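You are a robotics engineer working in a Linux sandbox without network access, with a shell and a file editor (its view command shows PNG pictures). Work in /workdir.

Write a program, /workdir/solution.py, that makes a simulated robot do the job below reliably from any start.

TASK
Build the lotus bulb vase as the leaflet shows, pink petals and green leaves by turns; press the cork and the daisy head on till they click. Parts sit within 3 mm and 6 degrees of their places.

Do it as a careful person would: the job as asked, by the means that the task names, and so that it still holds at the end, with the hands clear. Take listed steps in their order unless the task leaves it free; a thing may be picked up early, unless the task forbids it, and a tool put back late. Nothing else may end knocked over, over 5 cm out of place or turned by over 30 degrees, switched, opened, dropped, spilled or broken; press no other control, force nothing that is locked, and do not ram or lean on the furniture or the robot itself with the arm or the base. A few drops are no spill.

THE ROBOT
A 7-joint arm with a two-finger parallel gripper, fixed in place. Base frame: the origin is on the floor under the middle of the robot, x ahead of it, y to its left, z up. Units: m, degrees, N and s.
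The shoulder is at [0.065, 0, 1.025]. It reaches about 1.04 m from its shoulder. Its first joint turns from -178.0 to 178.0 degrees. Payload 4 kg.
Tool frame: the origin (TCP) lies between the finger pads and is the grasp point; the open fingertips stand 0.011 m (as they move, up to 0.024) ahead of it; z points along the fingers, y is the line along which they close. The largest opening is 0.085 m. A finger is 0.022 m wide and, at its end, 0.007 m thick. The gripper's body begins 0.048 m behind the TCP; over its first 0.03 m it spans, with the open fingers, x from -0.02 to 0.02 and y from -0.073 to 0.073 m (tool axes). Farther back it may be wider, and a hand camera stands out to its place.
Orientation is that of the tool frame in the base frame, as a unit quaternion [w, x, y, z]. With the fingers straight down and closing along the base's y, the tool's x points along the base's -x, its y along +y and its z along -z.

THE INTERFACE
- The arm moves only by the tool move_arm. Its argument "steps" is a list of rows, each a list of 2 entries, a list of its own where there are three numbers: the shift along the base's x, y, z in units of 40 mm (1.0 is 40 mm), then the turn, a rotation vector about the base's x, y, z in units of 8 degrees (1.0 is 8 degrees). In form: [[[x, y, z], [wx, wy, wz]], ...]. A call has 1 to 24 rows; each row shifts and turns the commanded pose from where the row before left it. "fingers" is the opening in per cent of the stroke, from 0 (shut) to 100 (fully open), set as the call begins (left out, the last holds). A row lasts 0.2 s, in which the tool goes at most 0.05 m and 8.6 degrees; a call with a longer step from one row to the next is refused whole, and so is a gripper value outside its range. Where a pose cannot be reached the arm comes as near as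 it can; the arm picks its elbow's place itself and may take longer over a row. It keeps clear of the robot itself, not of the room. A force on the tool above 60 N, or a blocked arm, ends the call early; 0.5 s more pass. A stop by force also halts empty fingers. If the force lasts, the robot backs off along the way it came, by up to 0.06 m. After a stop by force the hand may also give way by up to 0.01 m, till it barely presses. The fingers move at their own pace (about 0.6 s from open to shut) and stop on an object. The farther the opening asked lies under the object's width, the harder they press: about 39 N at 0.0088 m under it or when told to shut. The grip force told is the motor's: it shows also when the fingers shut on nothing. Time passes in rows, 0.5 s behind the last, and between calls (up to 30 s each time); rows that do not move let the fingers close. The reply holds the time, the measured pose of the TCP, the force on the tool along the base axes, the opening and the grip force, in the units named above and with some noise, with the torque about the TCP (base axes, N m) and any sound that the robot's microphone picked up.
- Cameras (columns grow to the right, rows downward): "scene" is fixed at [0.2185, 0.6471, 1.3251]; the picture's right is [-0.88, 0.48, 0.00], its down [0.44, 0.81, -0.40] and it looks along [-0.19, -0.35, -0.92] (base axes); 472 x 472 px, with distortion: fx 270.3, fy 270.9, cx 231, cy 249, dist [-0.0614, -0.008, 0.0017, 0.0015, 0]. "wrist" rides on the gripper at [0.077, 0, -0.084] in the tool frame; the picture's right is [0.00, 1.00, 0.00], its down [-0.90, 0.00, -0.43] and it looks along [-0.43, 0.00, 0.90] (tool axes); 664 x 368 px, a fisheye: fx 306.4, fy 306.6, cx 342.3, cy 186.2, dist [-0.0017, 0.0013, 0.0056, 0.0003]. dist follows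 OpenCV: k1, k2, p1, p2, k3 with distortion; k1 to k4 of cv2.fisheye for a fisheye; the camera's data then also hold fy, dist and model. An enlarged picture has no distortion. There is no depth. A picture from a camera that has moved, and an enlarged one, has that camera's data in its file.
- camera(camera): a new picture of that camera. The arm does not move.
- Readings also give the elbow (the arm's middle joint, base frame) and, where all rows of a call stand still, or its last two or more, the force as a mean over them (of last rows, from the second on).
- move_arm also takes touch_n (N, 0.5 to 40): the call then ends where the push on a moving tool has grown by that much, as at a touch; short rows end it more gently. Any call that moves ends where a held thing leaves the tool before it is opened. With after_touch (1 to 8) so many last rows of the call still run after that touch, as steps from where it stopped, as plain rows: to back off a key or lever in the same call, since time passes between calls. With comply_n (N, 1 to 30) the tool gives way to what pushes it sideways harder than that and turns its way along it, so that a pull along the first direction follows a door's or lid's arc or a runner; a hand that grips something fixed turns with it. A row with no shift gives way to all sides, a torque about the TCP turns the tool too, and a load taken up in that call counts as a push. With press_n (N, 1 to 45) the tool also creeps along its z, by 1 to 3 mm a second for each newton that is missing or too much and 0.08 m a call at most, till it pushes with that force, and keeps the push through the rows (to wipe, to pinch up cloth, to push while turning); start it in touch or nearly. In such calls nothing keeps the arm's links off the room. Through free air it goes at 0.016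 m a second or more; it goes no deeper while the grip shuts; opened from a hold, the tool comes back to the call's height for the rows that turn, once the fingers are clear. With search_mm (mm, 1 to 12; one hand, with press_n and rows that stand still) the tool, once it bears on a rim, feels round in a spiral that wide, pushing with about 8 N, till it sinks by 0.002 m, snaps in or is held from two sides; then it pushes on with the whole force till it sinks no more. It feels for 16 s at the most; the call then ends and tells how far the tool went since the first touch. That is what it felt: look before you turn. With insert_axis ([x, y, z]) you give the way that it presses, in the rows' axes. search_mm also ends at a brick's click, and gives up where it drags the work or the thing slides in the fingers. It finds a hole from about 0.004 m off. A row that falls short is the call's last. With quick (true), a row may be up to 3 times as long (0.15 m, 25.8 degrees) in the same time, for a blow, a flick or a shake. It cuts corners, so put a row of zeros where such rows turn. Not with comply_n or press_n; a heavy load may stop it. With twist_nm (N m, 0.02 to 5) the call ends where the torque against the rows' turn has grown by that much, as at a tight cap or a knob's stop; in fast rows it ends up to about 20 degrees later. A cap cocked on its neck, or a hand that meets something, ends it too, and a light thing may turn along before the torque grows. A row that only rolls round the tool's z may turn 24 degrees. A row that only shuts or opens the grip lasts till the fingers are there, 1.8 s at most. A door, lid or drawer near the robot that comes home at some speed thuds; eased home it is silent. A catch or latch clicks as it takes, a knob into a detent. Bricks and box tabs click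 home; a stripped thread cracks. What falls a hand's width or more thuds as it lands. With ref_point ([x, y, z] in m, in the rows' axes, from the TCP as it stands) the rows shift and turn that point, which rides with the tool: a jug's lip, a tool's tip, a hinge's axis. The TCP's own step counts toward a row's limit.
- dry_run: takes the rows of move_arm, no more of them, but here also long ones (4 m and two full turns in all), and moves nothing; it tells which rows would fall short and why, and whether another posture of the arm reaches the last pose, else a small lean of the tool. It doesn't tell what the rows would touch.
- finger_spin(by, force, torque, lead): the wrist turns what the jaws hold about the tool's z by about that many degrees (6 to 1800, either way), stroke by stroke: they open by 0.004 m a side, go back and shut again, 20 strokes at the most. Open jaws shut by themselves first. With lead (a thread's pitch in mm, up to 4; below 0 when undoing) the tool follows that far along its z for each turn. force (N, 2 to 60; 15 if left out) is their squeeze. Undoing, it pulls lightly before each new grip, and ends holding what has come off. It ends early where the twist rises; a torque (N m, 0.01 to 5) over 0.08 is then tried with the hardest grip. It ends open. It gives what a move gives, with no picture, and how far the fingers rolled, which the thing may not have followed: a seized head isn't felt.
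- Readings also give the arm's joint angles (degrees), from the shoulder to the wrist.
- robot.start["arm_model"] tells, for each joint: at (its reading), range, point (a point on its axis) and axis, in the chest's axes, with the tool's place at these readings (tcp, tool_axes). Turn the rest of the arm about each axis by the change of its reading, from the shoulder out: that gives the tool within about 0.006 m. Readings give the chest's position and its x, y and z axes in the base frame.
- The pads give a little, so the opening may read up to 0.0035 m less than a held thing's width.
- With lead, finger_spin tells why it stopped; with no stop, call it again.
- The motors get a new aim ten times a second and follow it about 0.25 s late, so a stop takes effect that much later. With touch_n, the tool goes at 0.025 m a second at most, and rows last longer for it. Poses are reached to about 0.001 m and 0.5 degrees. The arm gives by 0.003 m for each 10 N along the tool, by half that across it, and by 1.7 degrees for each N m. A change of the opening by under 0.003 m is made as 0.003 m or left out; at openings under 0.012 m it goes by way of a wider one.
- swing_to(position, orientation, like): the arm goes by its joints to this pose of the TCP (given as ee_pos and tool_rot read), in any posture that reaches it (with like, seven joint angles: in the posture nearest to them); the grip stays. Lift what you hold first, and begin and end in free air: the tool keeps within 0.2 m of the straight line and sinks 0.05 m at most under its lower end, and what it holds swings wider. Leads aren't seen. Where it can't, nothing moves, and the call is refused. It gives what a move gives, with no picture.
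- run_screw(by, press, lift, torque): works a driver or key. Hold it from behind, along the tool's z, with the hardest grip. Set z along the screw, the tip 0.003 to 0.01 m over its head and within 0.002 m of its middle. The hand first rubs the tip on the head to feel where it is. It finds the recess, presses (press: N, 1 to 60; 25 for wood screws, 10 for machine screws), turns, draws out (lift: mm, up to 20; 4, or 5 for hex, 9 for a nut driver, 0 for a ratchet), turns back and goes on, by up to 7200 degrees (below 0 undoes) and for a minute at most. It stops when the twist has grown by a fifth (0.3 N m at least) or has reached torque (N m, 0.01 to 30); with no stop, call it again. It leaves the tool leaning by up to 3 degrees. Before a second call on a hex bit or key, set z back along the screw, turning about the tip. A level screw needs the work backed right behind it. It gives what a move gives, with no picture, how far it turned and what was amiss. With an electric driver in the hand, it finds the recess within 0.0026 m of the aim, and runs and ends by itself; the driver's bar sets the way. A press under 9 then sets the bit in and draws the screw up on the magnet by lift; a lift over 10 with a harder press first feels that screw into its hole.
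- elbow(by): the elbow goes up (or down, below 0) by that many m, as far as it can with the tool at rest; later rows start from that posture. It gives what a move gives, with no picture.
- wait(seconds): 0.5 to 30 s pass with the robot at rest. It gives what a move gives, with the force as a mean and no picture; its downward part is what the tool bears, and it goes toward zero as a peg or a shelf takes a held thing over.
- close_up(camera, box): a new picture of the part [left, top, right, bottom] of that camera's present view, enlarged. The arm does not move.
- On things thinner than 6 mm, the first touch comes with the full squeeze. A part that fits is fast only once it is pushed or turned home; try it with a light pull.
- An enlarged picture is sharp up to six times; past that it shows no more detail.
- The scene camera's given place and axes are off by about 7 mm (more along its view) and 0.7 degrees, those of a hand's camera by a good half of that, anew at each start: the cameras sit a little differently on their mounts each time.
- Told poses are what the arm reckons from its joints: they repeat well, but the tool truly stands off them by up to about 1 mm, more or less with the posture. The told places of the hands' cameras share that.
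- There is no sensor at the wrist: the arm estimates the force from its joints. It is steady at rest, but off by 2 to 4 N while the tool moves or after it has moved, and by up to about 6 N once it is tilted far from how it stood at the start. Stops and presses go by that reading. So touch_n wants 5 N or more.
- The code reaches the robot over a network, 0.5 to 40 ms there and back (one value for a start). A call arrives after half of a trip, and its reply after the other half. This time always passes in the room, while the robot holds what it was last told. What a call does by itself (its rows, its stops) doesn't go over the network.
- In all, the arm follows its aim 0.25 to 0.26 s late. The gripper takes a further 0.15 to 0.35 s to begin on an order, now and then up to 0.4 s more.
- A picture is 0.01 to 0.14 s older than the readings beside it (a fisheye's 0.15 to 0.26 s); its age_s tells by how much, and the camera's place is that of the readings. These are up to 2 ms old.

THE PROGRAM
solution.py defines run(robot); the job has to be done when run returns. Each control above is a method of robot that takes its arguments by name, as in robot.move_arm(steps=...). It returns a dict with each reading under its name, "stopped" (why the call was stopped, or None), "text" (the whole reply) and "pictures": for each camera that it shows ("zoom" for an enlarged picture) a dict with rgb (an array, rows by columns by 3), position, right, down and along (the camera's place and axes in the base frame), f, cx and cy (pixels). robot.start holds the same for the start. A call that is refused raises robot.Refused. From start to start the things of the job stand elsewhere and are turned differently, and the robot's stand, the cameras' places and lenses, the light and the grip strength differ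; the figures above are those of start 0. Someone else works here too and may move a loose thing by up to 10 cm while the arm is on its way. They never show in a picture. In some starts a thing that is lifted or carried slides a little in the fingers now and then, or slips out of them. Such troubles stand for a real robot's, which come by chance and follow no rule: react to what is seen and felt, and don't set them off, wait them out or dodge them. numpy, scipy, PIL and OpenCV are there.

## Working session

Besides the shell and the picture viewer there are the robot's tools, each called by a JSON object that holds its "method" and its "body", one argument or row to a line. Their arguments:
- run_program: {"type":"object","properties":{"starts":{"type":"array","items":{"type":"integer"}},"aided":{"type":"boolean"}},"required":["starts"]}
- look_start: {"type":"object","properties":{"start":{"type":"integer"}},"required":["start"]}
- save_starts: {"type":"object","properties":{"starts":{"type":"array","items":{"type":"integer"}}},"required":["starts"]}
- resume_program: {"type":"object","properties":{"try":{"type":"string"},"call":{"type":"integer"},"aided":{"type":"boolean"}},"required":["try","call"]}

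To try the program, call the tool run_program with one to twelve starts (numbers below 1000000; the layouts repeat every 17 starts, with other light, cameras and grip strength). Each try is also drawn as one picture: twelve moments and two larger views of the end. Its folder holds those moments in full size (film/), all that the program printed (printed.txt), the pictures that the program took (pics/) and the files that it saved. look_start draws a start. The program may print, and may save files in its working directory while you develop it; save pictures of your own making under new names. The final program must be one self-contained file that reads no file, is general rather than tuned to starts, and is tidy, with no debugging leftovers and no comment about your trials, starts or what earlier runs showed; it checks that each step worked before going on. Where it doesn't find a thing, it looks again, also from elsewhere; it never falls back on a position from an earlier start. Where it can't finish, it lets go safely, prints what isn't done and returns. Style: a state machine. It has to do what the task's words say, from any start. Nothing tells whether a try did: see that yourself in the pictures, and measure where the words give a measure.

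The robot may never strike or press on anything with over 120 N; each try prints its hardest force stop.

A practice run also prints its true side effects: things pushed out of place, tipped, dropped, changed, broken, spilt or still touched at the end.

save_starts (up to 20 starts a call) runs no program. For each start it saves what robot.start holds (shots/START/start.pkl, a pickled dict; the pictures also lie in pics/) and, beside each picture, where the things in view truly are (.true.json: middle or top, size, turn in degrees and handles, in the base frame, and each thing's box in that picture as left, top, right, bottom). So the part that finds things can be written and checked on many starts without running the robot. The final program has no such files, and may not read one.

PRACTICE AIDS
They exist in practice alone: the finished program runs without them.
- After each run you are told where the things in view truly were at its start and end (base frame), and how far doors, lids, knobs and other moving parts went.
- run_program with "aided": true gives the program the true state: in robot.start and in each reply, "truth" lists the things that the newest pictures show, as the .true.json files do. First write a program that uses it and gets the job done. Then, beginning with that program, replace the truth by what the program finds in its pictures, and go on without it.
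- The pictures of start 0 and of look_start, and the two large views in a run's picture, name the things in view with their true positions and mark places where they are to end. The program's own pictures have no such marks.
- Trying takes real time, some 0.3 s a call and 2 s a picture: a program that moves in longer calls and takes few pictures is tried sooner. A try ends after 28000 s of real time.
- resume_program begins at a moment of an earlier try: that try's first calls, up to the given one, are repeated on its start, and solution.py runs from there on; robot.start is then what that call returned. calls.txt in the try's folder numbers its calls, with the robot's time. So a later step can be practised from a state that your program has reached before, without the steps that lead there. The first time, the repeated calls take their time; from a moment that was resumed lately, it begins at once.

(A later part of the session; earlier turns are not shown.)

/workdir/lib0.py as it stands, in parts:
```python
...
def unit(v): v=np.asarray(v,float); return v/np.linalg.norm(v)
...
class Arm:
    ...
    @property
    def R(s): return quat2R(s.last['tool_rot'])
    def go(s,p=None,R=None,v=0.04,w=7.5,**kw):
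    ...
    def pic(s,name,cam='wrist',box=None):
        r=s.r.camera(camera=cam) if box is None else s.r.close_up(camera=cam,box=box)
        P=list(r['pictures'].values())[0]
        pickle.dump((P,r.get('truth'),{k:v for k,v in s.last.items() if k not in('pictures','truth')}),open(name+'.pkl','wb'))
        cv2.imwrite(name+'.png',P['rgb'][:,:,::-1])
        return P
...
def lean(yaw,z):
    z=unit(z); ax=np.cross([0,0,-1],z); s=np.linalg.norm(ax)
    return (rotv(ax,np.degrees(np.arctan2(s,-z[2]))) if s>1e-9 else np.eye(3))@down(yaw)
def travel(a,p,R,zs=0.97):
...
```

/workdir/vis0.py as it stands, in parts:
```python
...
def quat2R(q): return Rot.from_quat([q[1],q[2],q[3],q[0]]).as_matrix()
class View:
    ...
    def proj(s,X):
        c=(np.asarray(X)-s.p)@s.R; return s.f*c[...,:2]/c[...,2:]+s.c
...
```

View /workdir/tmp/m.png

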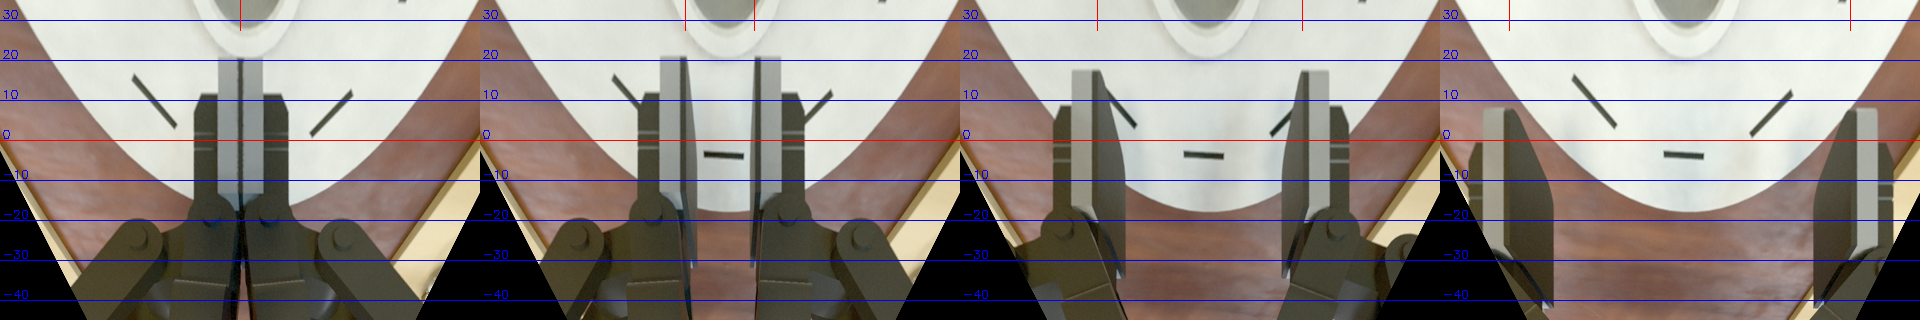

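```bash
cd /workdir; cat lib0.py > solution.py; cat >> solution.py <<'EOF'
def run(robot):
    a=Arm(robot)
    S=robot.start['pictures']['scene']
    p=np.array([.25,.3,1.12]); v=unit(p+[0,0,.08]-S['position']); az=np.degrees(np.arctan2(v[1],v[0]))
    for i,(y,f) in enumerate(((az+90,22),(az,22),(az,100),(az-90,22))):
        z=np.cross(v,np.cross([0,0,-1],v)); z=unit(z*np.sign(-z[2])); z=unit(z+[0,0,-.6])
        travel(a,p,lean(y,z),1.1); a.last=robot.move_arm(steps=[[[0,0,0],[0,0,0]]]*4,fingers=f)
        c=np.array([S['right'],S['down'],S['along']])@(a.p-a.R[:,2]*.08-S['position']); u=S['f']*c[:2]/c[2]+[S['cx'],S['cy']]
        h=85; u=np.clip(u,h,471-h)
        a.pic(f'hand{i}','scene',[int(u[0]-h),int(u[1]-h),int(u[0]+h),int(u[1]+h)])
    print(a.last['joint angles'])
EOF
python3 -c "
import json,numpy as np
for i in range(17):
    T={}
    for c in ('scene','wrist'):
        for t in json.load(open(f'shots/{i}/pics/000_{c}.true.json'))['things']: T[t['name']]=t
    if 'lotus leaflet' in T:
        L=T['lotus leaflet']; y=np.radians(L['yaw']); d=np.array(T['slotted lotus disc']['centre'])-L['centre']; print(i,L['size'],L['yaw'],d[:2]@[np.cos(y),np.sin(y)],d[:2]@[-np.sin(y),np.cos(y)])
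"
```

```text
5 [0.42, 0.193, 0.265] -41.0 0.03972914031831687 -0.2225165059261166
11 [0.42, 0.193, 0.265] -53.0 0.09108612868272611 -0.22640741410473703
12 [0.42, 0.193, 0.265] -43.0 0.1140193361228167 -0.280628920444975
```

{"method": "run_program", "body": {
  "starts": [13]
}}

```text
start 13: the program ran to its end; ended at 21 s after 19 calls; force stops 0; side effects: none; picture: runs/011_start13/film.png
truly, at the start (base frame, m): slotted lotus disc middle [0.461, 0.425, 0.774], turned -53.0 degrees; pink craft stick petal middle [0.202, 0.586, 0.812], turned 48.0 degrees; green craft stick leaf middle [0.274, 0.52, 0.801], turned 48.0 degrees; pink craft stick petal middle [0.293, 0.612, 0.812], turned 48.0 degrees; green craft stick leaf middle [0.237, 0.554, 0.801], turned 48.0 degrees; pink craft stick petal middle [0.313, 0.485, 0.812], turned 48.0 degrees; green craft stick leaf middle [0.254, 0.647, 0.801], turned 48.0 degrees; pink craft stick petal middle [0.367, 0.544, 0.812], turned 48.0 degrees; green craft stick leaf middle [0.328, 0.579, 0.801], turned 48.0 degrees; large pearl ring middle [0.53, 0.269, 0.779], turned -45.0 degrees; dabbed bulb middle [0.784, 0.419, 0.786], turned -65.0 degrees; small pearl ring middle [0.58, 0.219, 0.778], turned -45.0 degrees; flower stem middle [0.668, 0.301, 0.807], turned -45.0 degrees; cork middle [0.771, 0.233, 0.772], turned -125.0 degrees; daisy head middle [0.498, 0.182, 0.779], turned -120.0 degrees; petal board middle [0.283, 0.566, 0.769], turned -42.0 degrees
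truly, at the end (base frame, m): slotted lotus disc middle [0.461, 0.425, 0.774], turned -53.0 degrees; pink craft stick petal middle [0.202, 0.586, 0.812], turned 48.0 degrees; green craft stick leaf middle [0.274, 0.52, 0.801], turned 48.0 degrees; pink craft stick petal middle [0.293, 0.612, 0.812], turned 48.0 degrees; green craft stick leaf middle [0.237, 0.554, 0.801], turned 48.0 degrees; pink craft stick petal middle [0.313, 0.485, 0.812], turned 48.0 degrees; green craft stick leaf middle [0.254, 0.647, 0.801], turned 48.0 degrees; pink craft stick petal middle [0.367, 0.544, 0.812], turned 48.0 degrees; green craft stick leaf middle [0.328, 0.579, 0.801], turned 48.0 degrees; large pearl ring middle [0.53, 0.269, 0.779], turned -45.0 degrees; dabbed bulb middle [0.784, 0.419, 0.786], turned -65.0 degrees; small pearl ring middle [0.58, 0.219, 0.778], turned -45.0 degrees; flower stem middle [0.668, 0.301, 0.807], turned -45.0 degrees; cork middle [0.771, 0.233, 0.772], turned -125.0 degrees; daisy head middle [0.498, 0.182, 0.779], turned -120.0 degrees; petal board middle [0.283, 0.566, 0.769], turned -42.0 degrees
[45.8, -2.6, -9.0, 96.6, -3.0, 74.5, -77.7]
```

```bash
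cd /workdir; cat > t.py <<'EOF'
from vis0 import *
ims=[]
for i in range(4):
    v=View(f'runs/011_start13/hand{i}.pkl'); R=quat2R(v.rd['tool_rot']); p=np.array(v.rd['ee_pos']); e=R.T@(v.p-p); print(e*1000)
    k=0 if abs(e[1])>abs(e[0]) else 1
    a,z=np.meshgrid(np.arange(-110,110,.5),np.arange(-200,40,.5)); X=np.zeros(a.shape+(3,)); X[...,k]=a; X[...,2]=z
    u=v.proj(X/1000@R.T+p).astype(np.float32); im=cv2.remap(v.rgb,u[...,0],u[...,1],cv2.INTER_CUBIC)[:,:,::-1]
    im=(255*(im/255.)**.55).astype(np.uint8).copy()
    for zz in range(-200,40,20): cv2.line(im,(0,400+zz*2),(440,400+zz*2),(255,0,0) if zz else (0,0,255),1); cv2.putText(im,str(zz),(2,398+zz*2),0,.35,(255,0,0))
    for aa in range(-100,110,20): cv2.line(im,(220+aa*2,0),(220+aa*2,480),(255,0,0) if aa else (0,0,255),1)
    ims.append(im)
cv2.imwrite('tmp/m.png',np.hstack(ims))
EOF
python3 t.py
```

```text
[  -3.246  412.837 -125.909]
[ 413.919    0.318 -126.326]
[ 412.012    2.852 -129.661]
[  -0.09  -413.722 -126.996]
```

View /workdir/tmp/m.png

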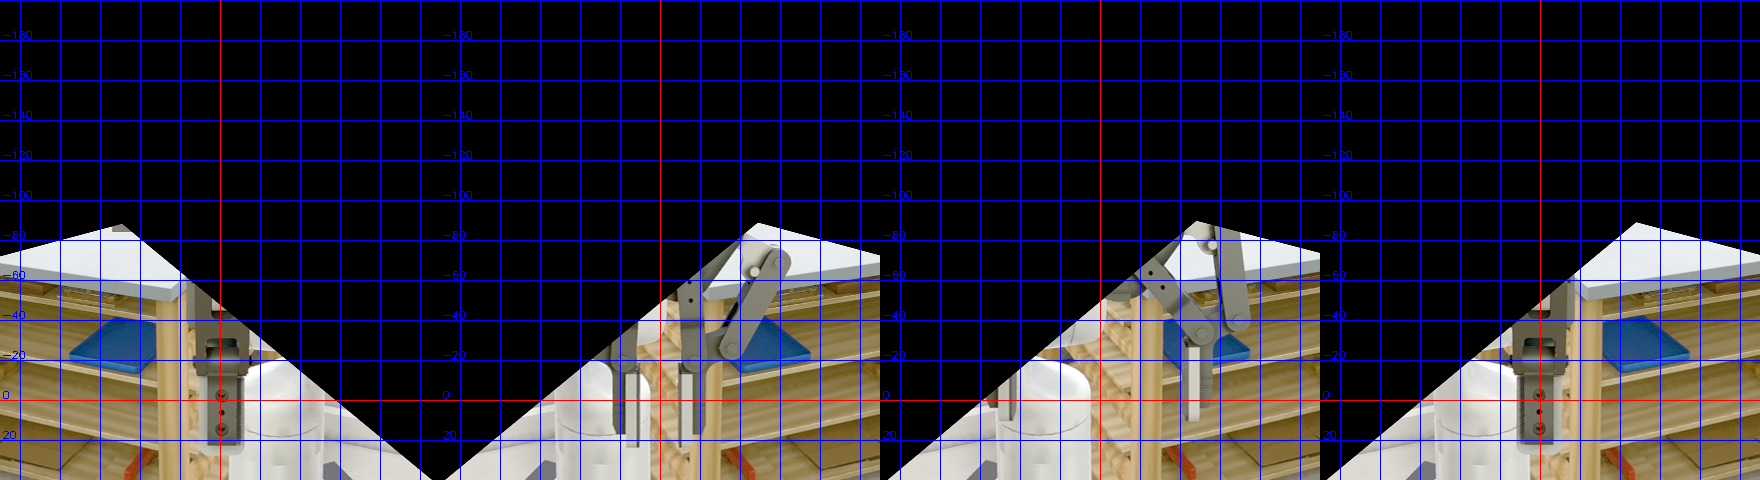

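```bash
cd /workdir; python3 - <<'EOF'
s=open('solution.py').read()
s=s.replace("p=np.array([.25,.3,1.12]);","p=np.array(S['position'])+.62*np.array(S['along'])+[0,0,.0]; p[2]=1.1;").replace("z=unit(z+[0,0,-.6])","z=unit(z+[0,0,-.2])").replace("h=85","h=65")
open('solution.py','w').write(s)
EOF
sed -i 's/011_start13/012_start3/' t.py
```

```text
(no output)
```

{"method": "run_program", "body": {
  "starts": [3],
  "aided": true
}}

```text
start 3: the program ran to its end; ended at 27 s after 21 calls; force stops 0; side effects: none; picture: runs/012_start3/film.png
truly, at the start (base frame, m): slotted lotus disc middle [0.547, 0.317, 0.774], turned -41.0 degrees; pink craft stick petal middle [0.273, 0.476, 0.812], turned 41.0 degrees; green craft stick leaf middle [0.337, 0.402, 0.801], turned 41.0 degrees; pink craft stick petal middle [0.367, 0.491, 0.812], turned 41.0 degrees; green craft stick leaf middle [0.305, 0.44, 0.801], turned 41.0 degrees; pink craft stick petal middle [0.371, 0.363, 0.812], turned 41.0 degrees; green craft stick leaf middle [0.333, 0.53, 0.801], turned 41.0 degrees; pink craft stick petal middle [0.432, 0.415, 0.812], turned 41.0 degrees; green craft stick leaf middle [0.398, 0.454, 0.801], turned 41.0 degrees; large pearl ring middle [0.587, 0.11, 0.779], turned -46.0 degrees; dabbed bulb middle [0.689, 0.251, 0.823], turned -145.0 degrees; small pearl ring middle [0.636, 0.06, 0.778], turned -46.0 degrees; cork middle [0.646, -0.047, 0.779], turned -32.0 degrees; daisy head middle [0.747, 0.016, 0.779], turned -40.0 degrees; petal board middle [0.351, 0.447, 0.769], turned -49.0 degrees
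truly, at the end (base frame, m): slotted lotus disc middle [0.547, 0.317, 0.774], turned -41.0 degrees; pink craft stick petal middle [0.273, 0.476, 0.812], turned 41.0 degrees; pink craft stick petal middle [0.367, 0.491, 0.812], turned 41.0 degrees; pink craft stick petal middle [0.371, 0.363, 0.812], turned 41.0 degrees; pink craft stick petal middle [0.432, 0.415, 0.812], turned 41.0 degrees; large pearl ring middle [0.587, 0.11, 0.779], turned -46.0 degrees; dabbed bulb middle [0.689, 0.251, 0.823], turned -145.0 degrees; small pearl ring middle [0.636, 0.06, 0.778], turned -46.0 degrees; flower stem middle [0.725, 0.14, 0.807], turned -46.0 degrees; cork middle [0.646, -0.047, 0.779], turned -32.0 degrees; daisy head middle [0.747, 0.016, 0.779], turned -40.0 degrees
[27.4, 42.5, 100.8, 81.7, -31.4, 93.5, -138.8]
```

```bash
cd /workdir; python3 t.py
```

```text
[  -1.388  506.634 -103.825]
[ 506.845   -0.137 -101.114]
[ 504.951    0.804 -105.659]
[   1.559 -506.696 -101.951]
```

View /workdir/tmp/m.png

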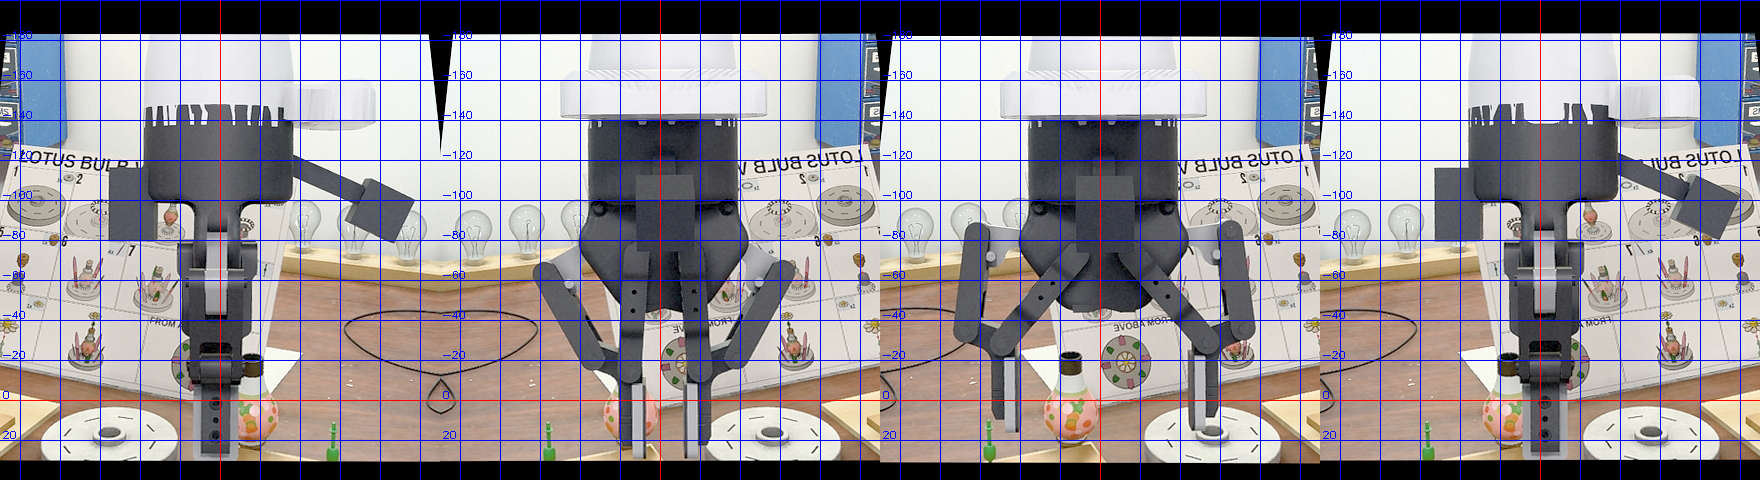

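```bash
cd /workdir
mkdir -p src dev; cat > src/10_geometry.py <<'EOF'
"""Builds the lotus bulb vase: ring, bulb, ring, cork, petals, leaves, stem, daisy head.

Every part is found in the hand camera's pictures by fitting its known outline, is looked at again
in the fingers, and is checked in its place before the next one is fetched.  Lengths are in metres
and angles in degrees; a pose is a 4 x 4 matrix.
"""
import cv2
import numpy as np
from scipy import ndimage
from scipy.optimize import least_squares
from scipy.spatial.transform import Rotation

MM = 0.001
UP = np.array([0.0, 0.0, 1.0])


class Setback(Exception):
    """A step did not work; the state machine looks again and retries."""


# ---------------------------------------------------------------------------------- geometry

def unit(v):
    v = np.asarray(v, float)
    return v / np.maximum(np.linalg.norm(v, axis=-1, keepdims=True), 1e-12)


def length(v):
    return np.linalg.norm(v, axis=-1)


def wrap(degrees):
    return (degrees + 180.0) % 360.0 - 180.0


def heading(degrees):
    a = np.radians(degrees)
    return np.stack([np.cos(a), np.sin(a), 0 * a], -1)


def azimuth(v):
    return np.degrees(np.arctan2(v[..., 1], v[..., 0]))


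def between(a, b):
    return np.degrees(np.arccos(np.clip((unit(a) * unit(b)).sum(-1), -1, 1)))


def tipped(towards, degrees):
    """The upward direction, tipped by some degrees towards an azimuth."""
    a = np.radians(degrees)
    return np.cos(a) * UP + np.sin(a) * heading(towards)


def spin(vector):
    return Rotation.from_rotvec(vector).as_matrix()


def turn(axis, degrees):
    return spin(unit(axis) * np.radians(degrees))


def turn_of(matrix):
    return Rotation.from_matrix(matrix).as_rotvec()


def swing(a, b):
    """The shortest turn that brings direction a onto direction b."""
    axis = np.cross(a, b)
    if length(axis) < 1e-9:
        axis = np.cross(a, [0.6, 0.8, 0.1])
    return turn(axis, between(a, b))


def frame(rotation=np.eye(3), origin=(0.0, 0.0, 0.0)):
    pose = np.eye(4)
    pose[:3, :3], pose[:3, 3] = rotation, origin
    return pose


def inverse(pose):
    return frame(pose[:3, :3].T, -pose[:3, :3].T @ pose[:3, 3])


def place(pose, points):
    return np.asarray(points) @ pose[:3, :3].T + pose[:3, 3]


def shifted(pose, by):
    return frame(pose[:3, :3], pose[:3, 3] + by)


def origin(pose):
    return pose[..., :3, 3]


def axis_of(pose):
    return pose[..., :3, 2]


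def tilt_of(pose):
    return between(axis_of(pose), UP)


def gap(a, b):
    """Distance and angle between two poses."""
    return length(origin(a) - origin(b)), np.degrees(length(turn_of(a[:3, :3].T @ b[:3, :3])))


def hand_turn(yaw, back=UP):
    """The hand with its camera side towards `yaw`, then leaned until its back end points along `back`."""
    side = heading(yaw)
    return swing(UP, back) @ np.stack([side, np.cross(side, UP), -UP], 1)


def hand_yaw(pose):
    return azimuth(swing(-axis_of(pose), UP) @ pose[:3, 0])


def hand_at(rotation, point, ahead, aside=0.0):
    """The hand's pose that has `point` this far ahead of the TCP and towards the camera side."""
    return frame(rotation, point - ahead * rotation[:, 2] - aside * rotation[:, 0])
EOF
cat > src/20_arm.py <<'EOF'


# --------------------------------------------------------------------------------------- arm

STROKE = 0.085
STILL = [[0.0, 0.0, 0.0], [0.0, 0.0, 0.0]]


def fingertip(opening):
    """How far the fingertips stand ahead of the TCP."""
    return np.sqrt(0.057 ** 2 - (opening / 2 - 0.0047) ** 2) - 0.0327


def hand_boxes(opening):
    """The hand as boxes in the tool frame: their middles and half sizes.  The first two are the pads."""
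    h, tip = opening / 2 / MM, fingertip(opening) / MM
    elbow_y, elbow_z = 0.5 * (h + 32 + 66), 0.5 * (tip - 42 - 62)
    pairs = [(11, h, h + 7, tip - 37.5, tip),
             (8.5, h + 7, h + 13, tip - 40, tip - 5),
             (14, h, h + 22, tip - 58, tip - 36),
             (14, h + 20, h + 33, tip - 58, tip - 42),
             (17, h + 20, max(elbow_y, h + 30), elbow_z - 12, tip - 52),
             (19, 10, 68, -92, elbow_z - 8),
             (18, 0.5 * h, h + 20, -62, tip - 55)]
    spans = [s for x, y0, y1, z0, z1 in pairs for s in ((-x, x, y0, y1, z0, z1), (-x, x, -y1, -y0, z0, z1))]
    spans += [(-16, 16, -42, 42, -105, -48), (-37.5, 37.5, -24, 24, -150, -104), (-24, 24, -37.5, 37.5, -150, -104),
              (-54, -30, -18, 18, -121, -85), (62, 99, -15, 15, -117, -84), (35, 65, -8, 8, -128, -104),
              (30, 80, -47, 47, -168, -140), (-42, 42, -42, 42, -355, -150)]
    spans = np.array(spans).reshape(-1, 3, 2) * MM
    return spans.mean(2), np.abs(np.diff(spans, axis=2)[..., 0]) / 2


class Arm:
    """Sends rows, and keeps the latest readings and the pose that the motors aim at."""

    def __init__(self, robot):
        self.robot = robot
        model = robot.start["arm_model"]
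        joints = np.array(model["point"])
        self.shoulder = np.array(robot.start["chest position"]) + [joints[0, 0], joints[0, 1], joints[1, 2]]
        self.links = length(joints[3] - joints[1]), length(joints[5] - joints[3]), length(model["tcp"] - joints[5])
        self.take(robot.start)
        self.aim = self.pose

    def take(self, reply):
        w, x, y, z = reply["tool_rot"]
        self.pose = frame(Rotation.from_quat([x, y, z, w]).as_matrix(), reply["ee_pos"])
        self.opening = reply["grip_width"]
        self.squeeze = reply["grasp_force"]
        self.force = np.array(reply["ft_force"])
        self.joints = np.array(reply["joint angles"])
        self.stopped = reply["stopped"]
        self.text = reply["text"]

    def send(self, rows, **options):
        self.take(self.robot.move_arm(steps=rows, **options))

    def follow(self, poses, step=0.035, **options):
        """Goes through the poses in straight lines; False if the arm was stopped on the way."""
        rows, last = [], self.aim
        for pose in poses:
            shift = origin(pose) - origin(last)
            rotation = np.degrees(turn_of(pose[:3, :3] @ last[:3, :3].T))
            count = int(max(length(shift) / step, length(rotation) / 7.0)) + 1
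            rows += [[(shift / count / 0.04).tolist(), (rotation / count / 8.0).tolist()]] * count
            last = pose
        for first in range(0, len(rows), 24):
            self.send(rows[first:first + 24], **options)
            if self.stopped:
                self.aim = self.pose
                return False
        distance, angle = gap(last, self.pose)
        if distance > 3 * MM or angle > 1.5:
            self.aim = self.pose
        else:
            miss = turn_of(self.pose[:3, :3] @ last[:3, :3].T)
            self.aim = frame(spin(0.4 * miss) @ last[:3, :3], origin(last) + 0.4 * (origin(self.pose) - origin(last)))
        return True

    def settle(self, pose, tolerance, point=(0.0, 0.0, 0.0), along=None, tries=10):
        """Nudges the sticking joints until a point of the hand is where `pose` puts it, except `along`."""
        for _ in range(tries):
            miss = place(self.pose, point) - place(pose, point)
            if along is not None:
                miss -= 0.7 * along * (miss @ along)
            if length(miss) < tolerance and gap(self.pose, pose)[1] < 0.7:
                return True
            if not self.follow([pose]):
                break
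        return False

    def grip(self, opening):
        self.send([STILL] * 3, fingers=float(np.clip(100 * opening / STROKE, 0, 100)))

    def rest(self):
        self.take(self.robot.wait(seconds=0.5))

    def posture(self, poses):
        """For hand poses, with the elbow up: elbow and wrist places, their bends, and the last joint's angle."""
        upper, fore, hand = self.links
        z = axis_of(poses)
        wrist = origin(poses) - hand * z
        offset = wrist - self.shoulder
        outward = unit(offset * [1, 1, 0])
        bend = np.arccos(np.clip((length(offset) ** 2 - upper ** 2 - fore ** 2) / (2 * upper * fore), -1, 1))
        raised = np.radians(between(offset, UP)) - np.arctan2(fore * np.sin(bend), upper + fore * np.cos(bend))
        elbow = self.shoulder + upper * (np.sin(raised)[..., None] * outward + np.cos(raised)[..., None] * UP)
        forearm = unit(wrist - elbow)
        hinge = unit(np.cross(forearm, z))
        side = poses[..., :3, 0]
        roll = np.degrees(np.arctan2((side * hinge).sum(-1), (side * np.cross(z, hinge)).sum(-1)))
        return elbow, wrist, np.degrees(bend), between(forearm, z), roll

    def ease(self, poses):
        """Degrees that the joints have to spare at these poses; below zero a pose is out of reach."""
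        _, _, bend, flex, roll = self.posture(poses)
        return np.min([bend - 18, 138 - bend, flex - 14, 110 - flex, 182 - np.abs(roll)], 0)
EOF
cat > src/30_camera.py <<'EOF'


# ------------------------------------------------------------------------------------ camera

NOMINAL_MOUNT = frame(np.stack([[0, 1, 0], unit([-0.9026, 0, -0.4305]), unit([-0.4305, 0, 0.9026])], 1),
                      [0.0767, 0.0, -0.0846])


class Camera:
    """The hand camera.  Its place on the hand is refined by `calibrate`."""

    def __init__(self, arm):
        self.arm = arm
        self.mount = NOMINAL_MOUNT
        self.lens = arm.robot.start["pictures"]["wrist"]

    def pixels(self, points):
        """Fisheye pixels of points given in the camera's axes."""
        radius = np.maximum(length(points[..., :2]), 1e-9)
        angle = np.arctan2(radius, points[..., 2])
        bent = angle * np.polyval(list(self.lens["dist"][::-1]) + [1], angle ** 2)
        return self.lens["f"] * points[..., :2] * (bent / radius)[..., None] + [self.lens["cx"], self.lens["cy"]]

    def wide(self):
        return Shot(self, self.arm.robot.camera(camera="wrist")["pictures"]["wrist"])

    def zoom(self, point, radius):
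        """An enlarged picture of what lies within `radius` of a point."""
        seen = place(inverse(self.arm.pose @ self.mount), point)
        height, width = self.lens["rgb"].shape[:2]
        half = int(np.clip(self.lens["f"] * np.arctan(radius / length(seen)), 45, height // 2))
        u, v = np.clip(self.pixels(seen), half, [width - half, height - half]).astype(int).tolist()
        reply = self.arm.robot.close_up(camera="wrist", box=[u - half, v - half, u + half, v + half])
        return Shot(self, reply["pictures"]["zoom"])

    def calibrate(self, shots, sightings):
        """Finds the mount with which all sightings of one level thing agree; returns the thing's pose."""
        seen = [inverse(shot.pose) @ pose for shot, pose in zip(shots, sightings)]

        def unpack(x):
            return NOMINAL_MOUNT @ frame(spin(x[3:6]), x[:3]), frame(spin(x[9] * UP), x[6:9])

        def misfit(x):
            mount, thing = unpack(x)
            misses = [inverse(thing) @ shot.hand @ mount @ pose for shot, pose in zip(shots, seen)]
            return np.concatenate([np.r_[origin(m), 0.08 * turn_of(m[:3, :3])] for m in misses] + [0.02 * x[:3]]) / MM

        guess = np.r_[np.zeros(6), origin(sightings[0]), np.radians(azimuth(sightings[0][:3, 0]))]
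        result = least_squares(misfit, guess, loss="soft_l1", f_scale=0.4, x_scale=MM)
        if np.std(result.fun) > 0.6:
            raise Setback("the views of the disc disagree")
        self.mount, thing = unpack(result.x)
        return thing


class Shot:
    """One picture, with the hand's pose and opening at the time."""

    def __init__(self, camera, picture):
        self.camera = camera
        self.rgb = np.asarray(picture["rgb"])
        self.image = cv2.GaussianBlur(self.rgb.astype(np.float32), (0, 0), 0.9)
        self.size = np.array(self.rgb.shape[1::-1])
        self.fisheye = picture.get("model") == "fisheye"
        self.focal, self.centre = picture["f"], np.array([picture["cx"], picture["cy"]])
        told = np.stack([picture["right"], picture["down"], picture["along"]], 1)
        self.hand = frame(spin(turn_of(told @ NOMINAL_MOUNT[:3, :3].T)), origin(camera.arm.pose))
        self.opening = camera.arm.opening

    @property
    def pose(self):
        return self.hand @ self.camera.mount

    @property
    def eye(self):
        return origin(self.pose)

    def project(self, points):
        seen = place(inverse(self.pose), points)
        if self.fisheye:
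            return self.camera.pixels(seen)
        return self.focal * seen[..., :2] / np.maximum(seen[..., 2:], 1e-4) + self.centre

    def ray(self, pixels):
        flat = (np.asarray(pixels, float) - self.centre) / self.focal
        if self.fisheye:
            angle = np.maximum(length(flat), 1e-9)[..., None]
            flat = flat * np.tan(np.minimum(angle, 1.5)) / angle
        return unit(np.concatenate([flat, np.ones_like(flat[..., :1])], -1) @ self.pose[:3, :3].T)

    def at_height(self, pixels, height):
        ray = self.ray(pixels)
        return self.eye + ray * (height - self.eye[2]) / np.minimum(ray[..., 2:], -1e-3)

    def scale(self, point):
        """Pixels per metre at a point."""
        return self.focal / length(point - self.eye)

    def sample(self, pixels, image=None):
        image = self.image if image is None else image
        flat = pixels.reshape(-1, 2).astype(np.float32)
        grid = np.pad(flat, ((0, -len(flat) % 512), (0, 0))).reshape(-1, 512, 2)
        values = cv2.remap(image, grid, None, cv2.INTER_LINEAR, borderMode=cv2.BORDER_REPLICATE)
        return values.reshape((-1,) + image.shape[2:])[:len(flat)].reshape(pixels.shape[:-1] + image.shape[2:])

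    def sees(self, points, margin=0.7 * MM):
        """Which points are inside the picture and not behind the fingers."""
        pixels = self.project(points)
        middles, halves = hand_boxes(self.opening)
        near = middles[:, 2] > -0.08
        eye = origin(self.camera.mount)
        ray = (place(inverse(self.hand), points) - eye)[:, None] + 1e-12
        low = (middles[near] - halves[near] - margin - eye) / ray
        high = (middles[near] + halves[near] + margin - eye) / ray
        enter, leave = np.minimum(low, high).max(2), np.maximum(low, high).min(2)
        hidden = ((enter < leave) & (enter < 1) & (leave > 0)).any(1)
        return ~hidden & (pixels > 4).all(1) & (pixels < self.size - 5).all(1)

    def edges(self, points, outwards, reach, tint=None):
        """The strongest edge near each point, searched across the outline: pixel, normal and strength."""
        pixels = self.project(points)
        normal = unit(outwards)
        offsets = np.arange(-reach - 1, reach + 1.01, 0.5)
        line = pixels[:, None] + offsets[:, None] * normal[:, None]
        beside = 1.5 * normal[:, None, ::-1] * [1, -1]
        colours = (self.sample(line - beside) + self.sample(line) + self.sample(line + beside)) / 3
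        if tint is None:
            slope = length(colours[:, 2:] - colours[:, :-2])
        else:
            likeness = 100 * tint(colours)
            slope = np.maximum(likeness[:, :-2] - likeness[:, 2:], 0)
        offsets = offsets[1:-1]
        peaks = (slope[:, 1:-1] >= slope[:, :-2]) & (slope[:, 1:-1] >= slope[:, 2:])
        merit = np.sqrt(slope[:, 1:-1]) * peaks * np.exp(-0.5 * (offsets[1:-1] / reach) ** 2)
        best, rows = np.argmax(merit, 1) + 1, np.arange(len(points))
        before, top, after = slope[rows, best - 1], slope[rows, best], slope[rows, best + 1]
        offset = offsets[best] + 0.5 * np.clip(0.5 * (before - after) / np.minimum(before - 2 * top + after, -1e-6), -1, 1)
        return pixels + offset[:, None] * normal, normal, top * (merit.max(1) > 0)

    def outline(self, shape, pose):
        """The shape's visible edge points in its own frame, and the picture directions across them."""
        points, tangents, outwards = shape.outline(place(inverse(pose), self.eye))
        seen = self.sees(place(pose, points))
        points, tangents, outwards = points[seen], tangents[seen], outwards[seen]
        pixels = self.project(place(pose, points))
        along = unit(self.project(place(pose, points + 1e-4 * tangents)) - pixels)
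        across = along[:, ::-1] * [1, -1]
        side = ((self.project(place(pose, points + 1e-4 * outwards)) - pixels) * across).sum(1)
        return points, across * np.where(side < 0, -1, 1)[:, None]


def fit(shape, guess, shots, slack, reaches=(2.0, 1.0, 0.5, 0.3)):
    """Moves a shape until its outline lies on the pictures' edges.

    `slack` is how far the guess may be off: mm along the base's axes, then degrees about the shape's.
    `reaches` are the search widths in mm.  Returns the pose and the share of the outline that was found.
    """
    pose = guess
    stiffness = 1 / np.r_[np.multiply(slack[:3], MM), np.radians(slack[3:])] ** 2
    nudges = [frame(origin=d) for d in 1e-5 * np.eye(3)] + [frame(spin(d)) for d in 1e-5 * np.eye(3)]
    support = 0.0
    for reach in reaches:
        found, total = [], 0
        for shot in shots:
            points, across = shot.outline(shape, pose)
            total += len(points)
            if len(points):
                scale = shot.scale(origin(pose)) * MM
                pixels, normal, strength = shot.edges(place(pose, points), across, max(reach * scale, 2.5),
                                                      shape.tint if reach > 0.6 else None)
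                keep = strength > 3.0
                found.append((shot, points[keep], pixels[keep], normal[keep], scale))
        if sum(len(f[1]) for f in found) < 12:
            return guess, 0.0

        def misses(at):
            return np.concatenate([((shot.project(place(at, points)) - pixels) * normal).sum(1) / max(scale, 4.0)
                                   for shot, points, pixels, normal, scale in found])

        miss = misses(pose)
        moved = [shifted(pose, origin(n)) for n in nudges[:3]] + [pose @ n for n in nudges[3:]]
        slopes = np.stack([(misses(m) - miss) / 1e-5 for m in moved], 1)
        drift = np.r_[origin(pose) - origin(guess), turn_of(guess[:3, :3].T @ pose[:3, :3])]
        step = np.zeros(6)
        for spread in reach * np.array([0.8, 0.5, 0.3, 0.2, 0.2]):
            weight = 0.1 / spread ** 2 / (1 + ((miss + slopes @ step) / spread) ** 2) ** 2
            step = -np.linalg.solve(slopes.T @ (slopes * weight[:, None]) + np.diag(stiffness),
                                    slopes.T @ (weight * miss) + stiffness * drift)
        pose = frame(pose[:3, :3] @ spin(step[3:]), origin(pose) + step[:3])
        support = np.sum(np.abs(miss + slopes @ step) < 0.2) / total
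    return pose, support
EOF
cat > src/40_shapes.py <<'EOF'


# ------------------------------------------------------------------------------------ shapes
# Sizes are given in mm.  `outline(eye)` returns the edge points seen from a place in the shape's own
# frame, their tangents, and directions that point out of the shape.

def pinkness(rgb):
    return (0.5 * (rgb[..., 0] + rgb[..., 2]) - rgb[..., 1]) / (rgb.mean(-1) + 10)


def greenness(rgb):
    return (rgb[..., 1] - 0.7 * rgb[..., 0] - 0.3 * rgb[..., 2]) / (rgb.mean(-1) + 10)


def darkness(rgb):
    return -np.log(rgb.mean(-1) + 20)


def line(a, b, outward, spacing):
    count = max(1, int(length(b - a) / spacing))
    share = (np.arange(count)[:, None] + 0.5) / count
    return a + share * (b - a), np.tile(unit(b - a), (count, 1)), np.tile(outward, (count, 1))


def circle(radius, height, spacing):
    outward = heading(np.linspace(0, 360, max(12, int(2 * np.pi * radius / spacing)), endpoint=False))
    return radius * outward + height * UP, np.cross(UP, outward), outward


def joined(pieces):
    return [np.concatenate(column) for column in zip(*pieces)]


class Stick:
    """A petal or leaf: x across its width, y through its thickness, z from its foot to its tip."""

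    def __init__(self, size, tint):
        self.size, self.tint = size * MM, tint
        side = [(9, 0), (9, size - 32), (7.8, size - 21), (5.5, size - 10.5)]
        corners = side + [(0, size)] + [(-x, z) for x, z in side[::-1]]
        self.corners = np.array([(x, 0, z) for x, z in corners]) * MM
        self.balls = np.array([(x, 0, z, 2.5) for z in np.arange(2, size, 6) for x in (-7, 0, 7)
                               if x == 0 or z < size - 14]) * MM

    def outline(self, eye):
        front = np.array([0, np.sign(eye[1]) * MM, 0])
        pieces = []
        for a, b in zip(self.corners, np.roll(self.corners, -1, 0)):
            outward = unit(np.cross([0, 1, 0], b - a))
            face = -front if outward @ (eye - a) > 0 else front
            pieces.append(line(a + face, b + face, outward, 0.6 * MM if a[2] == b[2] else 1.5 * MM))
        return joined(pieces)


class Disc:
    """The slotted disc; its origin is the middle of its top face, with a slot on its x axis."""
    RADIUS, THICKNESS, HUB, SLOT_RADIUS, SLANT = 75 * MM, 20 * MM, 8 * MM, 50 * MM, 20.0
    tint = staticmethod(darkness)

    def __init__(self, slots=range(8)):
        pieces = []
        for slot in slots:
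            out, along = heading(45.0 * slot), heading(45.0 * slot + 90)
            middle, half_width, half_length = 50.02 * MM * out, 1.32 * MM, 9.33 * MM
            for sign in (-1, 1):
                side, end = middle + sign * half_width * out, middle + sign * half_length * along
                pieces.append(line(side - 8.5 * MM * along, side + 8.5 * MM * along, sign * out, 1.5 * MM))
                pieces.append(line(end - 0.6 * MM * out, end + 0.6 * MM * out, sign * along, 0.39 * MM))
        self.edges = joined(pieces)

    def outline(self, eye):
        return self.edges

    @classmethod
    def mouth(cls, disc, slot):
        """A stick's pose with its foot in the mouth of a slot; its y axis points outwards."""
        out = heading(45.0 * slot)
        axis = tipped(45.0 * slot, cls.SLANT)
        across = np.cross(out, UP)
        return disc @ frame(np.stack([across, np.cross(axis, across), axis], 1), cls.SLOT_RADIUS * out)


PETAL, LEAF = Stick(88, pinkness), Stick(66, greenness)
EOF
cat > dev/hooks.py <<'EOF'


# ---- dev hooks
import pickle, sys
np.set_printoptions(precision=2, suppress=True, linewidth=200)
_N = [0]
def _plain(o):
    return dict(rgb=o.rgb, fisheye=o.fisheye, focal=o.focal, centre=o.centre, hand=o.hand, opening=o.opening, mount=o.camera.mount,
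                lens={k: v for k, v in o.camera.lens.items()} if o.fisheye else None)
_init = Shot.__init__
def _new(self, camera, picture):
    _init(self, camera, picture); _N[0] += 1; self.n = _N[0]
    d = _plain(self); d['rgb'] = cv2.imencode('.png', self.rgb)[1]
    if d['lens']: d['lens']['rgb'] = d['lens']['rgb'].shape
    pickle.dump(d, open('shot%03d.pkl' % self.n, 'wb'))
Shot.__init__ = _new
def overlay(shot, items, name):
    im = shot.rgb[:, :, ::-1].copy()
    for shape, pose in items:
        for u in shot.project(place(pose, shot.outline(shape, pose)[0])):
            cv2.circle(im, tuple(np.round(u * 16).astype(int).tolist()), 14, (255, 255, 0), -1, cv2.LINE_AA, 4)
    cv2.imwrite('o%03d_%s.jpg' % (shot.n, name), im)
EOF
cat > dev/stick_test.py <<'EOF'
def simple_travel(arm, goal, zs):
    az = lambda p: azimuth(origin(p) - arm.shoulder)
    y0 = az(arm.pose) + wrap(hand_yaw(arm.pose) - az(arm.pose))
    if abs(arm.joints[6]) > 120 and (y0 - az(arm.pose)) * arm.joints[6] < 0: y0 += 360 * np.sign(arm.joints[6])
    y1 = az(goal) + wrap(hand_yaw(goal) - az(goal))
    a = origin(arm.pose).copy(); b = origin(goal).copy(); a[2] = max(a[2], zs); b[2] = max(b[2], zs)
    P = [frame(hand_turn(y0 + (y1 - y0) * t, unit(-axis_of(arm.pose) * (1 - t) - axis_of(goal) * t)), a + (b - a) * t) for t in np.linspace(0, 1, 6)]
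    ok = arm.follow(P + [goal])
    if not ok or gap(arm.pose, goal)[0] > .003: print('travel', arm.stopped, gap(arm.pose, goal), arm.joints)
def view_pose(cam, R, X, dist):
    return frame(R, X - R @ (origin(cam.mount) + dist * axis_of(cam.mount)))
def test_calibrate(robot, arm, cam):
    t = [t for t in robot.start['truth'] if 'disc' in t['name']][0]
    D = frame(turn(UP, t['yaw']), t['centre'][:2] + [.78]); az = azimuth(origin(D) - arm.shoulder); shots = []; S = []
    arm.take(robot.elbow(by=.3)); arm.aim = arm.pose
    for yaw, tw, tl in ((130, 180, 10), (70, 90, 18), (0, 180, 25), (-70, -90, 18), (-130, 0, 0)):
        simple_travel(arm, view_pose(cam, hand_turn(az + yaw, tipped(az + tw, tl)), origin(D), .24), .9)
        s = cam.zoom(origin(D), .075); p, sup = fit(Disc(), D, [s], (9, 9, 9, 3, 3, 3), (7, 5, 3, 1.5, .5, .3)); shots.append(s); S.append(p)
    D = cam.calibrate(shots, S); m = inverse(NOMINAL_MOUNT) @ cam.mount
    print('mount', origin(m) * 1000, np.degrees(turn_of(m[:3, :3])), origin(D) * 1000)
    return D
def run(robot):
    arm = Arm(robot); cam = Camera(arm)
    D = test_calibrate(robot, arm, cam)
    sticks = [t for t in robot.start['truth'] if 'stick' in t['name']]
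    sticks.sort(key=lambda t: 'leaf' in t['name'])
    arm.grip(.032)
    for t, slot in zip(sticks, (0, 2, 4, 6, 1, 3, 5, 7)):
        shape = PETAL if 'petal' in t['name'] else LEAF
        S = frame(turn(UP, t['yaw']), t['centre'][:2] + [D[2, 3] - .012])
        if S[:3, 1] @ np.array([-1, 1, 0]) > 0: S = S @ frame(turn(UP, 180))
        lean = 10; sf = shape.size - 0.044
        hold = hand_at(turn([1, 0, 0], 20 - lean) @ hand_turn(90), np.array([0, 0, sf]), .024)
        pre = S @ hold @ frame(origin=[0, 0, -.055])
        simple_travel(arm, pre, .93)
        s = cam.zoom(place(S, [0, 0, shape.size / 2]), .045)
        S, sup = fit(shape, S, [s], (2, 2, .3, 2.5, .3, 3)); overlay(s, [(shape, S)], 'pick')
        arm.follow([S @ hold @ frame(origin=[0, 0, -.02]), S @ hold], step=.015); arm.settle(S @ hold, .0005, [0, 0, .02])
        arm.grip(0); w = arm.opening; inhand = inverse(arm.pose) @ S
        arm.follow([shifted(arm.pose, .03 * axis_of(S))], step=.01)
        M = Disc.mouth(D, slot); H = shifted(M, .005 * axis_of(M)) @ inverse(inhand)
        simple_travel(arm, H, .92); arm.rest()
        s = cam.zoom(origin(M) + .01 * UP, .06)
        D2, sd = fit(Disc(), D, [s], (1, 1, .3, .2, .2, 1)); S2, ss = fit(shape, s.hand @ inhand, [s], (2, 2, 2, 3, 3, 3)); overlay(s, [(shape, S2), (Disc(), D2)], 'hover')
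        d = inverse(s.hand @ inhand) @ S2
        print(slot, 'sup %.2f %.2f %.2f w %.1f' % (sup, sd, ss, w * 1000), 'dD', (origin(D2) - origin(D)) * 1000, 'dS', origin(d) * 1000, np.degrees(turn_of(d[:3, :3])))
        inhand = inverse(s.hand) @ S2; M = Disc.mouth(D2, slot)
        at = lambda h: shifted(M, h * axis_of(M)) @ inverse(inhand)
        off = lambda: origin(inverse(M) @ arm.pose @ inhand) * 1000
        arm.follow([at(.001)]); ok = arm.settle(at(.001), .00025, origin(inhand), axis_of(M)); o0 = off(); f0 = arm.force
        arm.follow([at(-.003)], step=.002, touch_n=6); o1 = off(); st = arm.stopped
        if not st: arm.follow([at(-.02)], step=.002, touch_n=6)
        print('   ', ok, o0, o1, off(), st, (arm.force - f0) @ M[:3, :3])
        s = cam.zoom(origin(M) + .01 * UP, .06); S3, ss = fit(shape, s.hand @ inhand, [s], (2, 2, 2, 3, 3, 3)); D3, sd = fit(Disc(), D2, [s], (1, 1, .3, .2, .2, 1)); overlay(s, [(shape, S3), (Disc(), D3)], 'in')
        d = inverse(Disc.mouth(D3, slot)) @ S3; print('    in', origin(d) * 1000, np.degrees(turn_of(d[:3, :3])), 'dD', (origin(D3) - origin(D2)) * 1000); D = D3
        if off()[2] > -4:
            arm.send([STILL] * 2, press_n=10, search_mm=2, insert_axis=(-axis_of(M)).tolist()); arm.aim = arm.pose
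            print('    search', off(), arm.stopped, arm.text.split('\n')[0][:200])
        arm.grip(.032); arm.follow([shifted(arm.pose, .06 * axis_of(M))], step=.015)
EOF
cat > build.sh <<'EOF'
#!/bin/bash
# build.sh [dev files...]  -> solution.py
cd /workdir; cat src/*.py "$@" > solution.py; python3 -m py_compile solution.py
EOF
chmod +x build.sh; ./build.sh dev/hooks.py dev/stick_test.py
```

```text
(no output)
```

{"method": "run_program", "body": {
  "starts": [1],
  "aided": true
}}

```text
start 1: the program ran to its end; ended at 288 s after 218 calls; force stops 0; side effects: none; picture: runs/013_start1/film.png
truly, at the start (base frame, m): slotted lotus disc middle [0.377, 0.407, 0.774], turned -42.0 degrees; pink craft stick petal middle [0.093, 0.596, 0.812], turned 38.0 degrees; green craft stick leaf middle [0.154, 0.519, 0.801], turned 38.0 degrees; pink craft stick petal middle [0.187, 0.606, 0.812], turned 38.0 degrees; green craft stick leaf middle [0.123, 0.558, 0.801], turned 38.0 degrees; pink craft stick petal middle [0.186, 0.478, 0.812], turned 38.0 degrees; green craft stick leaf middle [0.155, 0.647, 0.801], turned 38.0 degrees; pink craft stick petal middle [0.249, 0.528, 0.812], turned 38.0 degrees; green craft stick leaf middle [0.216, 0.568, 0.801], turned 38.0 degrees; large pearl ring middle [0.421, 0.232, 0.779], turned -47.0 degrees; dabbed bulb middle [0.501, 0.3, 0.825], turned -47.0 degrees; small pearl ring middle [0.469, 0.181, 0.778], turned -47.0 degrees; flower stem middle [0.56, 0.26, 0.807], turned -47.0 degrees; cork middle [0.598, 0.361, 0.771], turned 75.0 degrees; daisy head middle [0.546, 0.157, 0.779], turned -47.0 degrees; trimmings board middle [0.498, 0.216, 0.77], turned -47.0 degrees
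truly, at the end (base frame, m): slotted lotus disc middle [0.377, 0.407, 0.774], turned -42.0 degrees; pink craft stick petal middle [0.424, 0.365, 0.807], turned 48.0 degrees; green craft stick leaf middle [0.436, 0.41, 0.797], turned 93.0 degrees; pink craft stick petal middle [0.42, 0.454, 0.807], turned 138.0 degrees; green craft stick leaf middle [0.374, 0.465, 0.797], turned -177.0 degrees; pink craft stick petal middle [0.331, 0.449, 0.807], turned -132.0 degrees; green craft stick leaf middle [0.319, 0.404, 0.797], turned -87.0 degrees; pink craft stick petal middle [0.335, 0.36, 0.807], turned -42.0 degrees; green craft stick leaf middle [0.38, 0.349, 0.797], turned 3.0 degrees; large pearl ring middle [0.421, 0.232, 0.779], turned -47.0 degrees; dabbed bulb middle [0.501, 0.3, 0.825], turned -47.0 degrees; small pearl ring middle [0.469, 0.181, 0.778], turned -47.0 degrees; flower stem middle [0.56, 0.26, 0.807], turned -47.0 degrees; cork middle [0.598, 0.361, 0.771], turned 75.0 degrees; daisy head middle [0.546, 0.157, 0.779], turned -47.0 degrees; trimmings board middle [0.498, 0.216, 0.77], turned -47.0 degrees
mount [ 1.78 -3.12 -7.75] [-0.01  0.07  0.09] [377.54 406.95 780.73]
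0 sup 0.47 0.98 0.68 w 18.0 dD [-0.05  0.36  0.24] dS [ 0.88 -0.21  0.18] [-0.88 -0.99  0.65]
    True [-0.01 -0.22  0.86] [ 0.11  0.64 -1.64] [  0.3   -0.35 -12.89] None [ 0.28 -0.73  1.97]
    in [  0.08  -0.71 -13.11] [0.54 0.04 1.18] dD [-0.01  0.01 -0.17]
2 sup 0.51 0.92 0.66 w 18.0 dD [ 0.   -0.16  0.27] dS [ 1.06 -0.87  0.43] [-0.7  -1.1   0.84]
    False [-0.02 -0.5   0.65] [-0.77  0.68 -2.46] [-0.12  0.38 -7.37] None [-1.11 -0.95 -0.77]
    in [-0.03  1.22 -7.42] [0.52 0.04 0.15] dD [-1.12 -0.31  0.09]
4 sup 0.29 0.87 0.64 w 18.0 dD [ 1.08 -0.12 -0.17] dS [ 0.21 -0.89  0.4 ] [ 0.14 -0.48  0.7 ]
    True [-0.07  0.08  0.55] [ 0.13  0.62 -0.88] [ -0.12   0.06 -13.02] None [ 0.22 -0.53  2.47]
    in [ -0.2    0.04 -12.4 ] [-0.02 -0.16  0.01] dD [0.07 0.1  0.08]
6 sup 0.41 0.75 0.78 w 18.0 dD [ 0.27  0.15 -0.3 ] dS [ 0.01 -2.03  0.27] [-1.71 -0.57  0.62]
    False [ 0.45 -0.14  0.99] [-0.28 -0.05 -2.78] [  0.07   0.25 -13.8 ] None [ 0.51 -0.64  3.17]
    in [  0.04   1.02 -14.51] [ 0.09 -0.09  0.42] dD [0.03 0.37 0.02]
1 sup 0.42 0.86 0.78 w 18.0 dD [-0.41  0.13  0.12] dS [-0.16 -1.28 -0.16] [-1.03 -0.   -0.21]
    True [-0.13 -0.    0.35] [-0.43  0.31 -0.18] [-0.06 -0.25 -1.02] None [ 0.09 -0.8   1.3 ]
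    in [-0.33 -0.32 -1.04] [-0.07 -0.05 -0.13] dD [ 0.05 -0.31  0.01]
    search [ -0.17   0.18 -14.17] stopped in row 2: it sank and bears again, or is held from two sides; the commanded pose is now the measured one time: 177.4
3 sup 0.58 0.90 0.84 w 18.0 dD [ 0.04 -0.3   0.08] dS [ 0.55 -0.09  0.05] [-0.85 -1.39 -0.07]
    False [-0.49 -0.01  1.05] [ 0.52  0.07 -1.05] [ -0.11  -0.23 -14.22] None [-1.89 -2.63  1.59]
    in [ -0.18   0.2  -14.36] [0.3  0.27 0.1 ] dD [-0.03  0.3  -0.09]
5 sup 0.66 0.78 0.81 w 18.0 dD [0.23 0.01 0.12] dS [-0.13 -0.82 -0.1 ] [-0.67  0.03  0.32]
    False [-0.18  0.78  0.26] [ 0.27  0.09 -2.74] [ -0.43  -0.22 -13.83] None [ 0.41 -0.34  1.47]
    in [ -0.54  -0.07 -13.97] [0.28 0.43 0.86] dD [-0.27 -0.21 -0.05]
7 sup 0.48 0.81 0.90 w 18.0 dD [ 0.28  0.08 -0.06] dS [-0.05  0.07 -0.89] [-1.31  0.02  0.04]
    True [-0.04  0.1   0.62] [-0.13 -0.32 -2.25] [ -0.47  -0.67 -14.62] None [-0.23 -0.83  0.55]
    in [  0.07   0.17 -14.96] [ 0.77 -0.61 -0.13] dD [ 0.05  0.01 -0.07]
```

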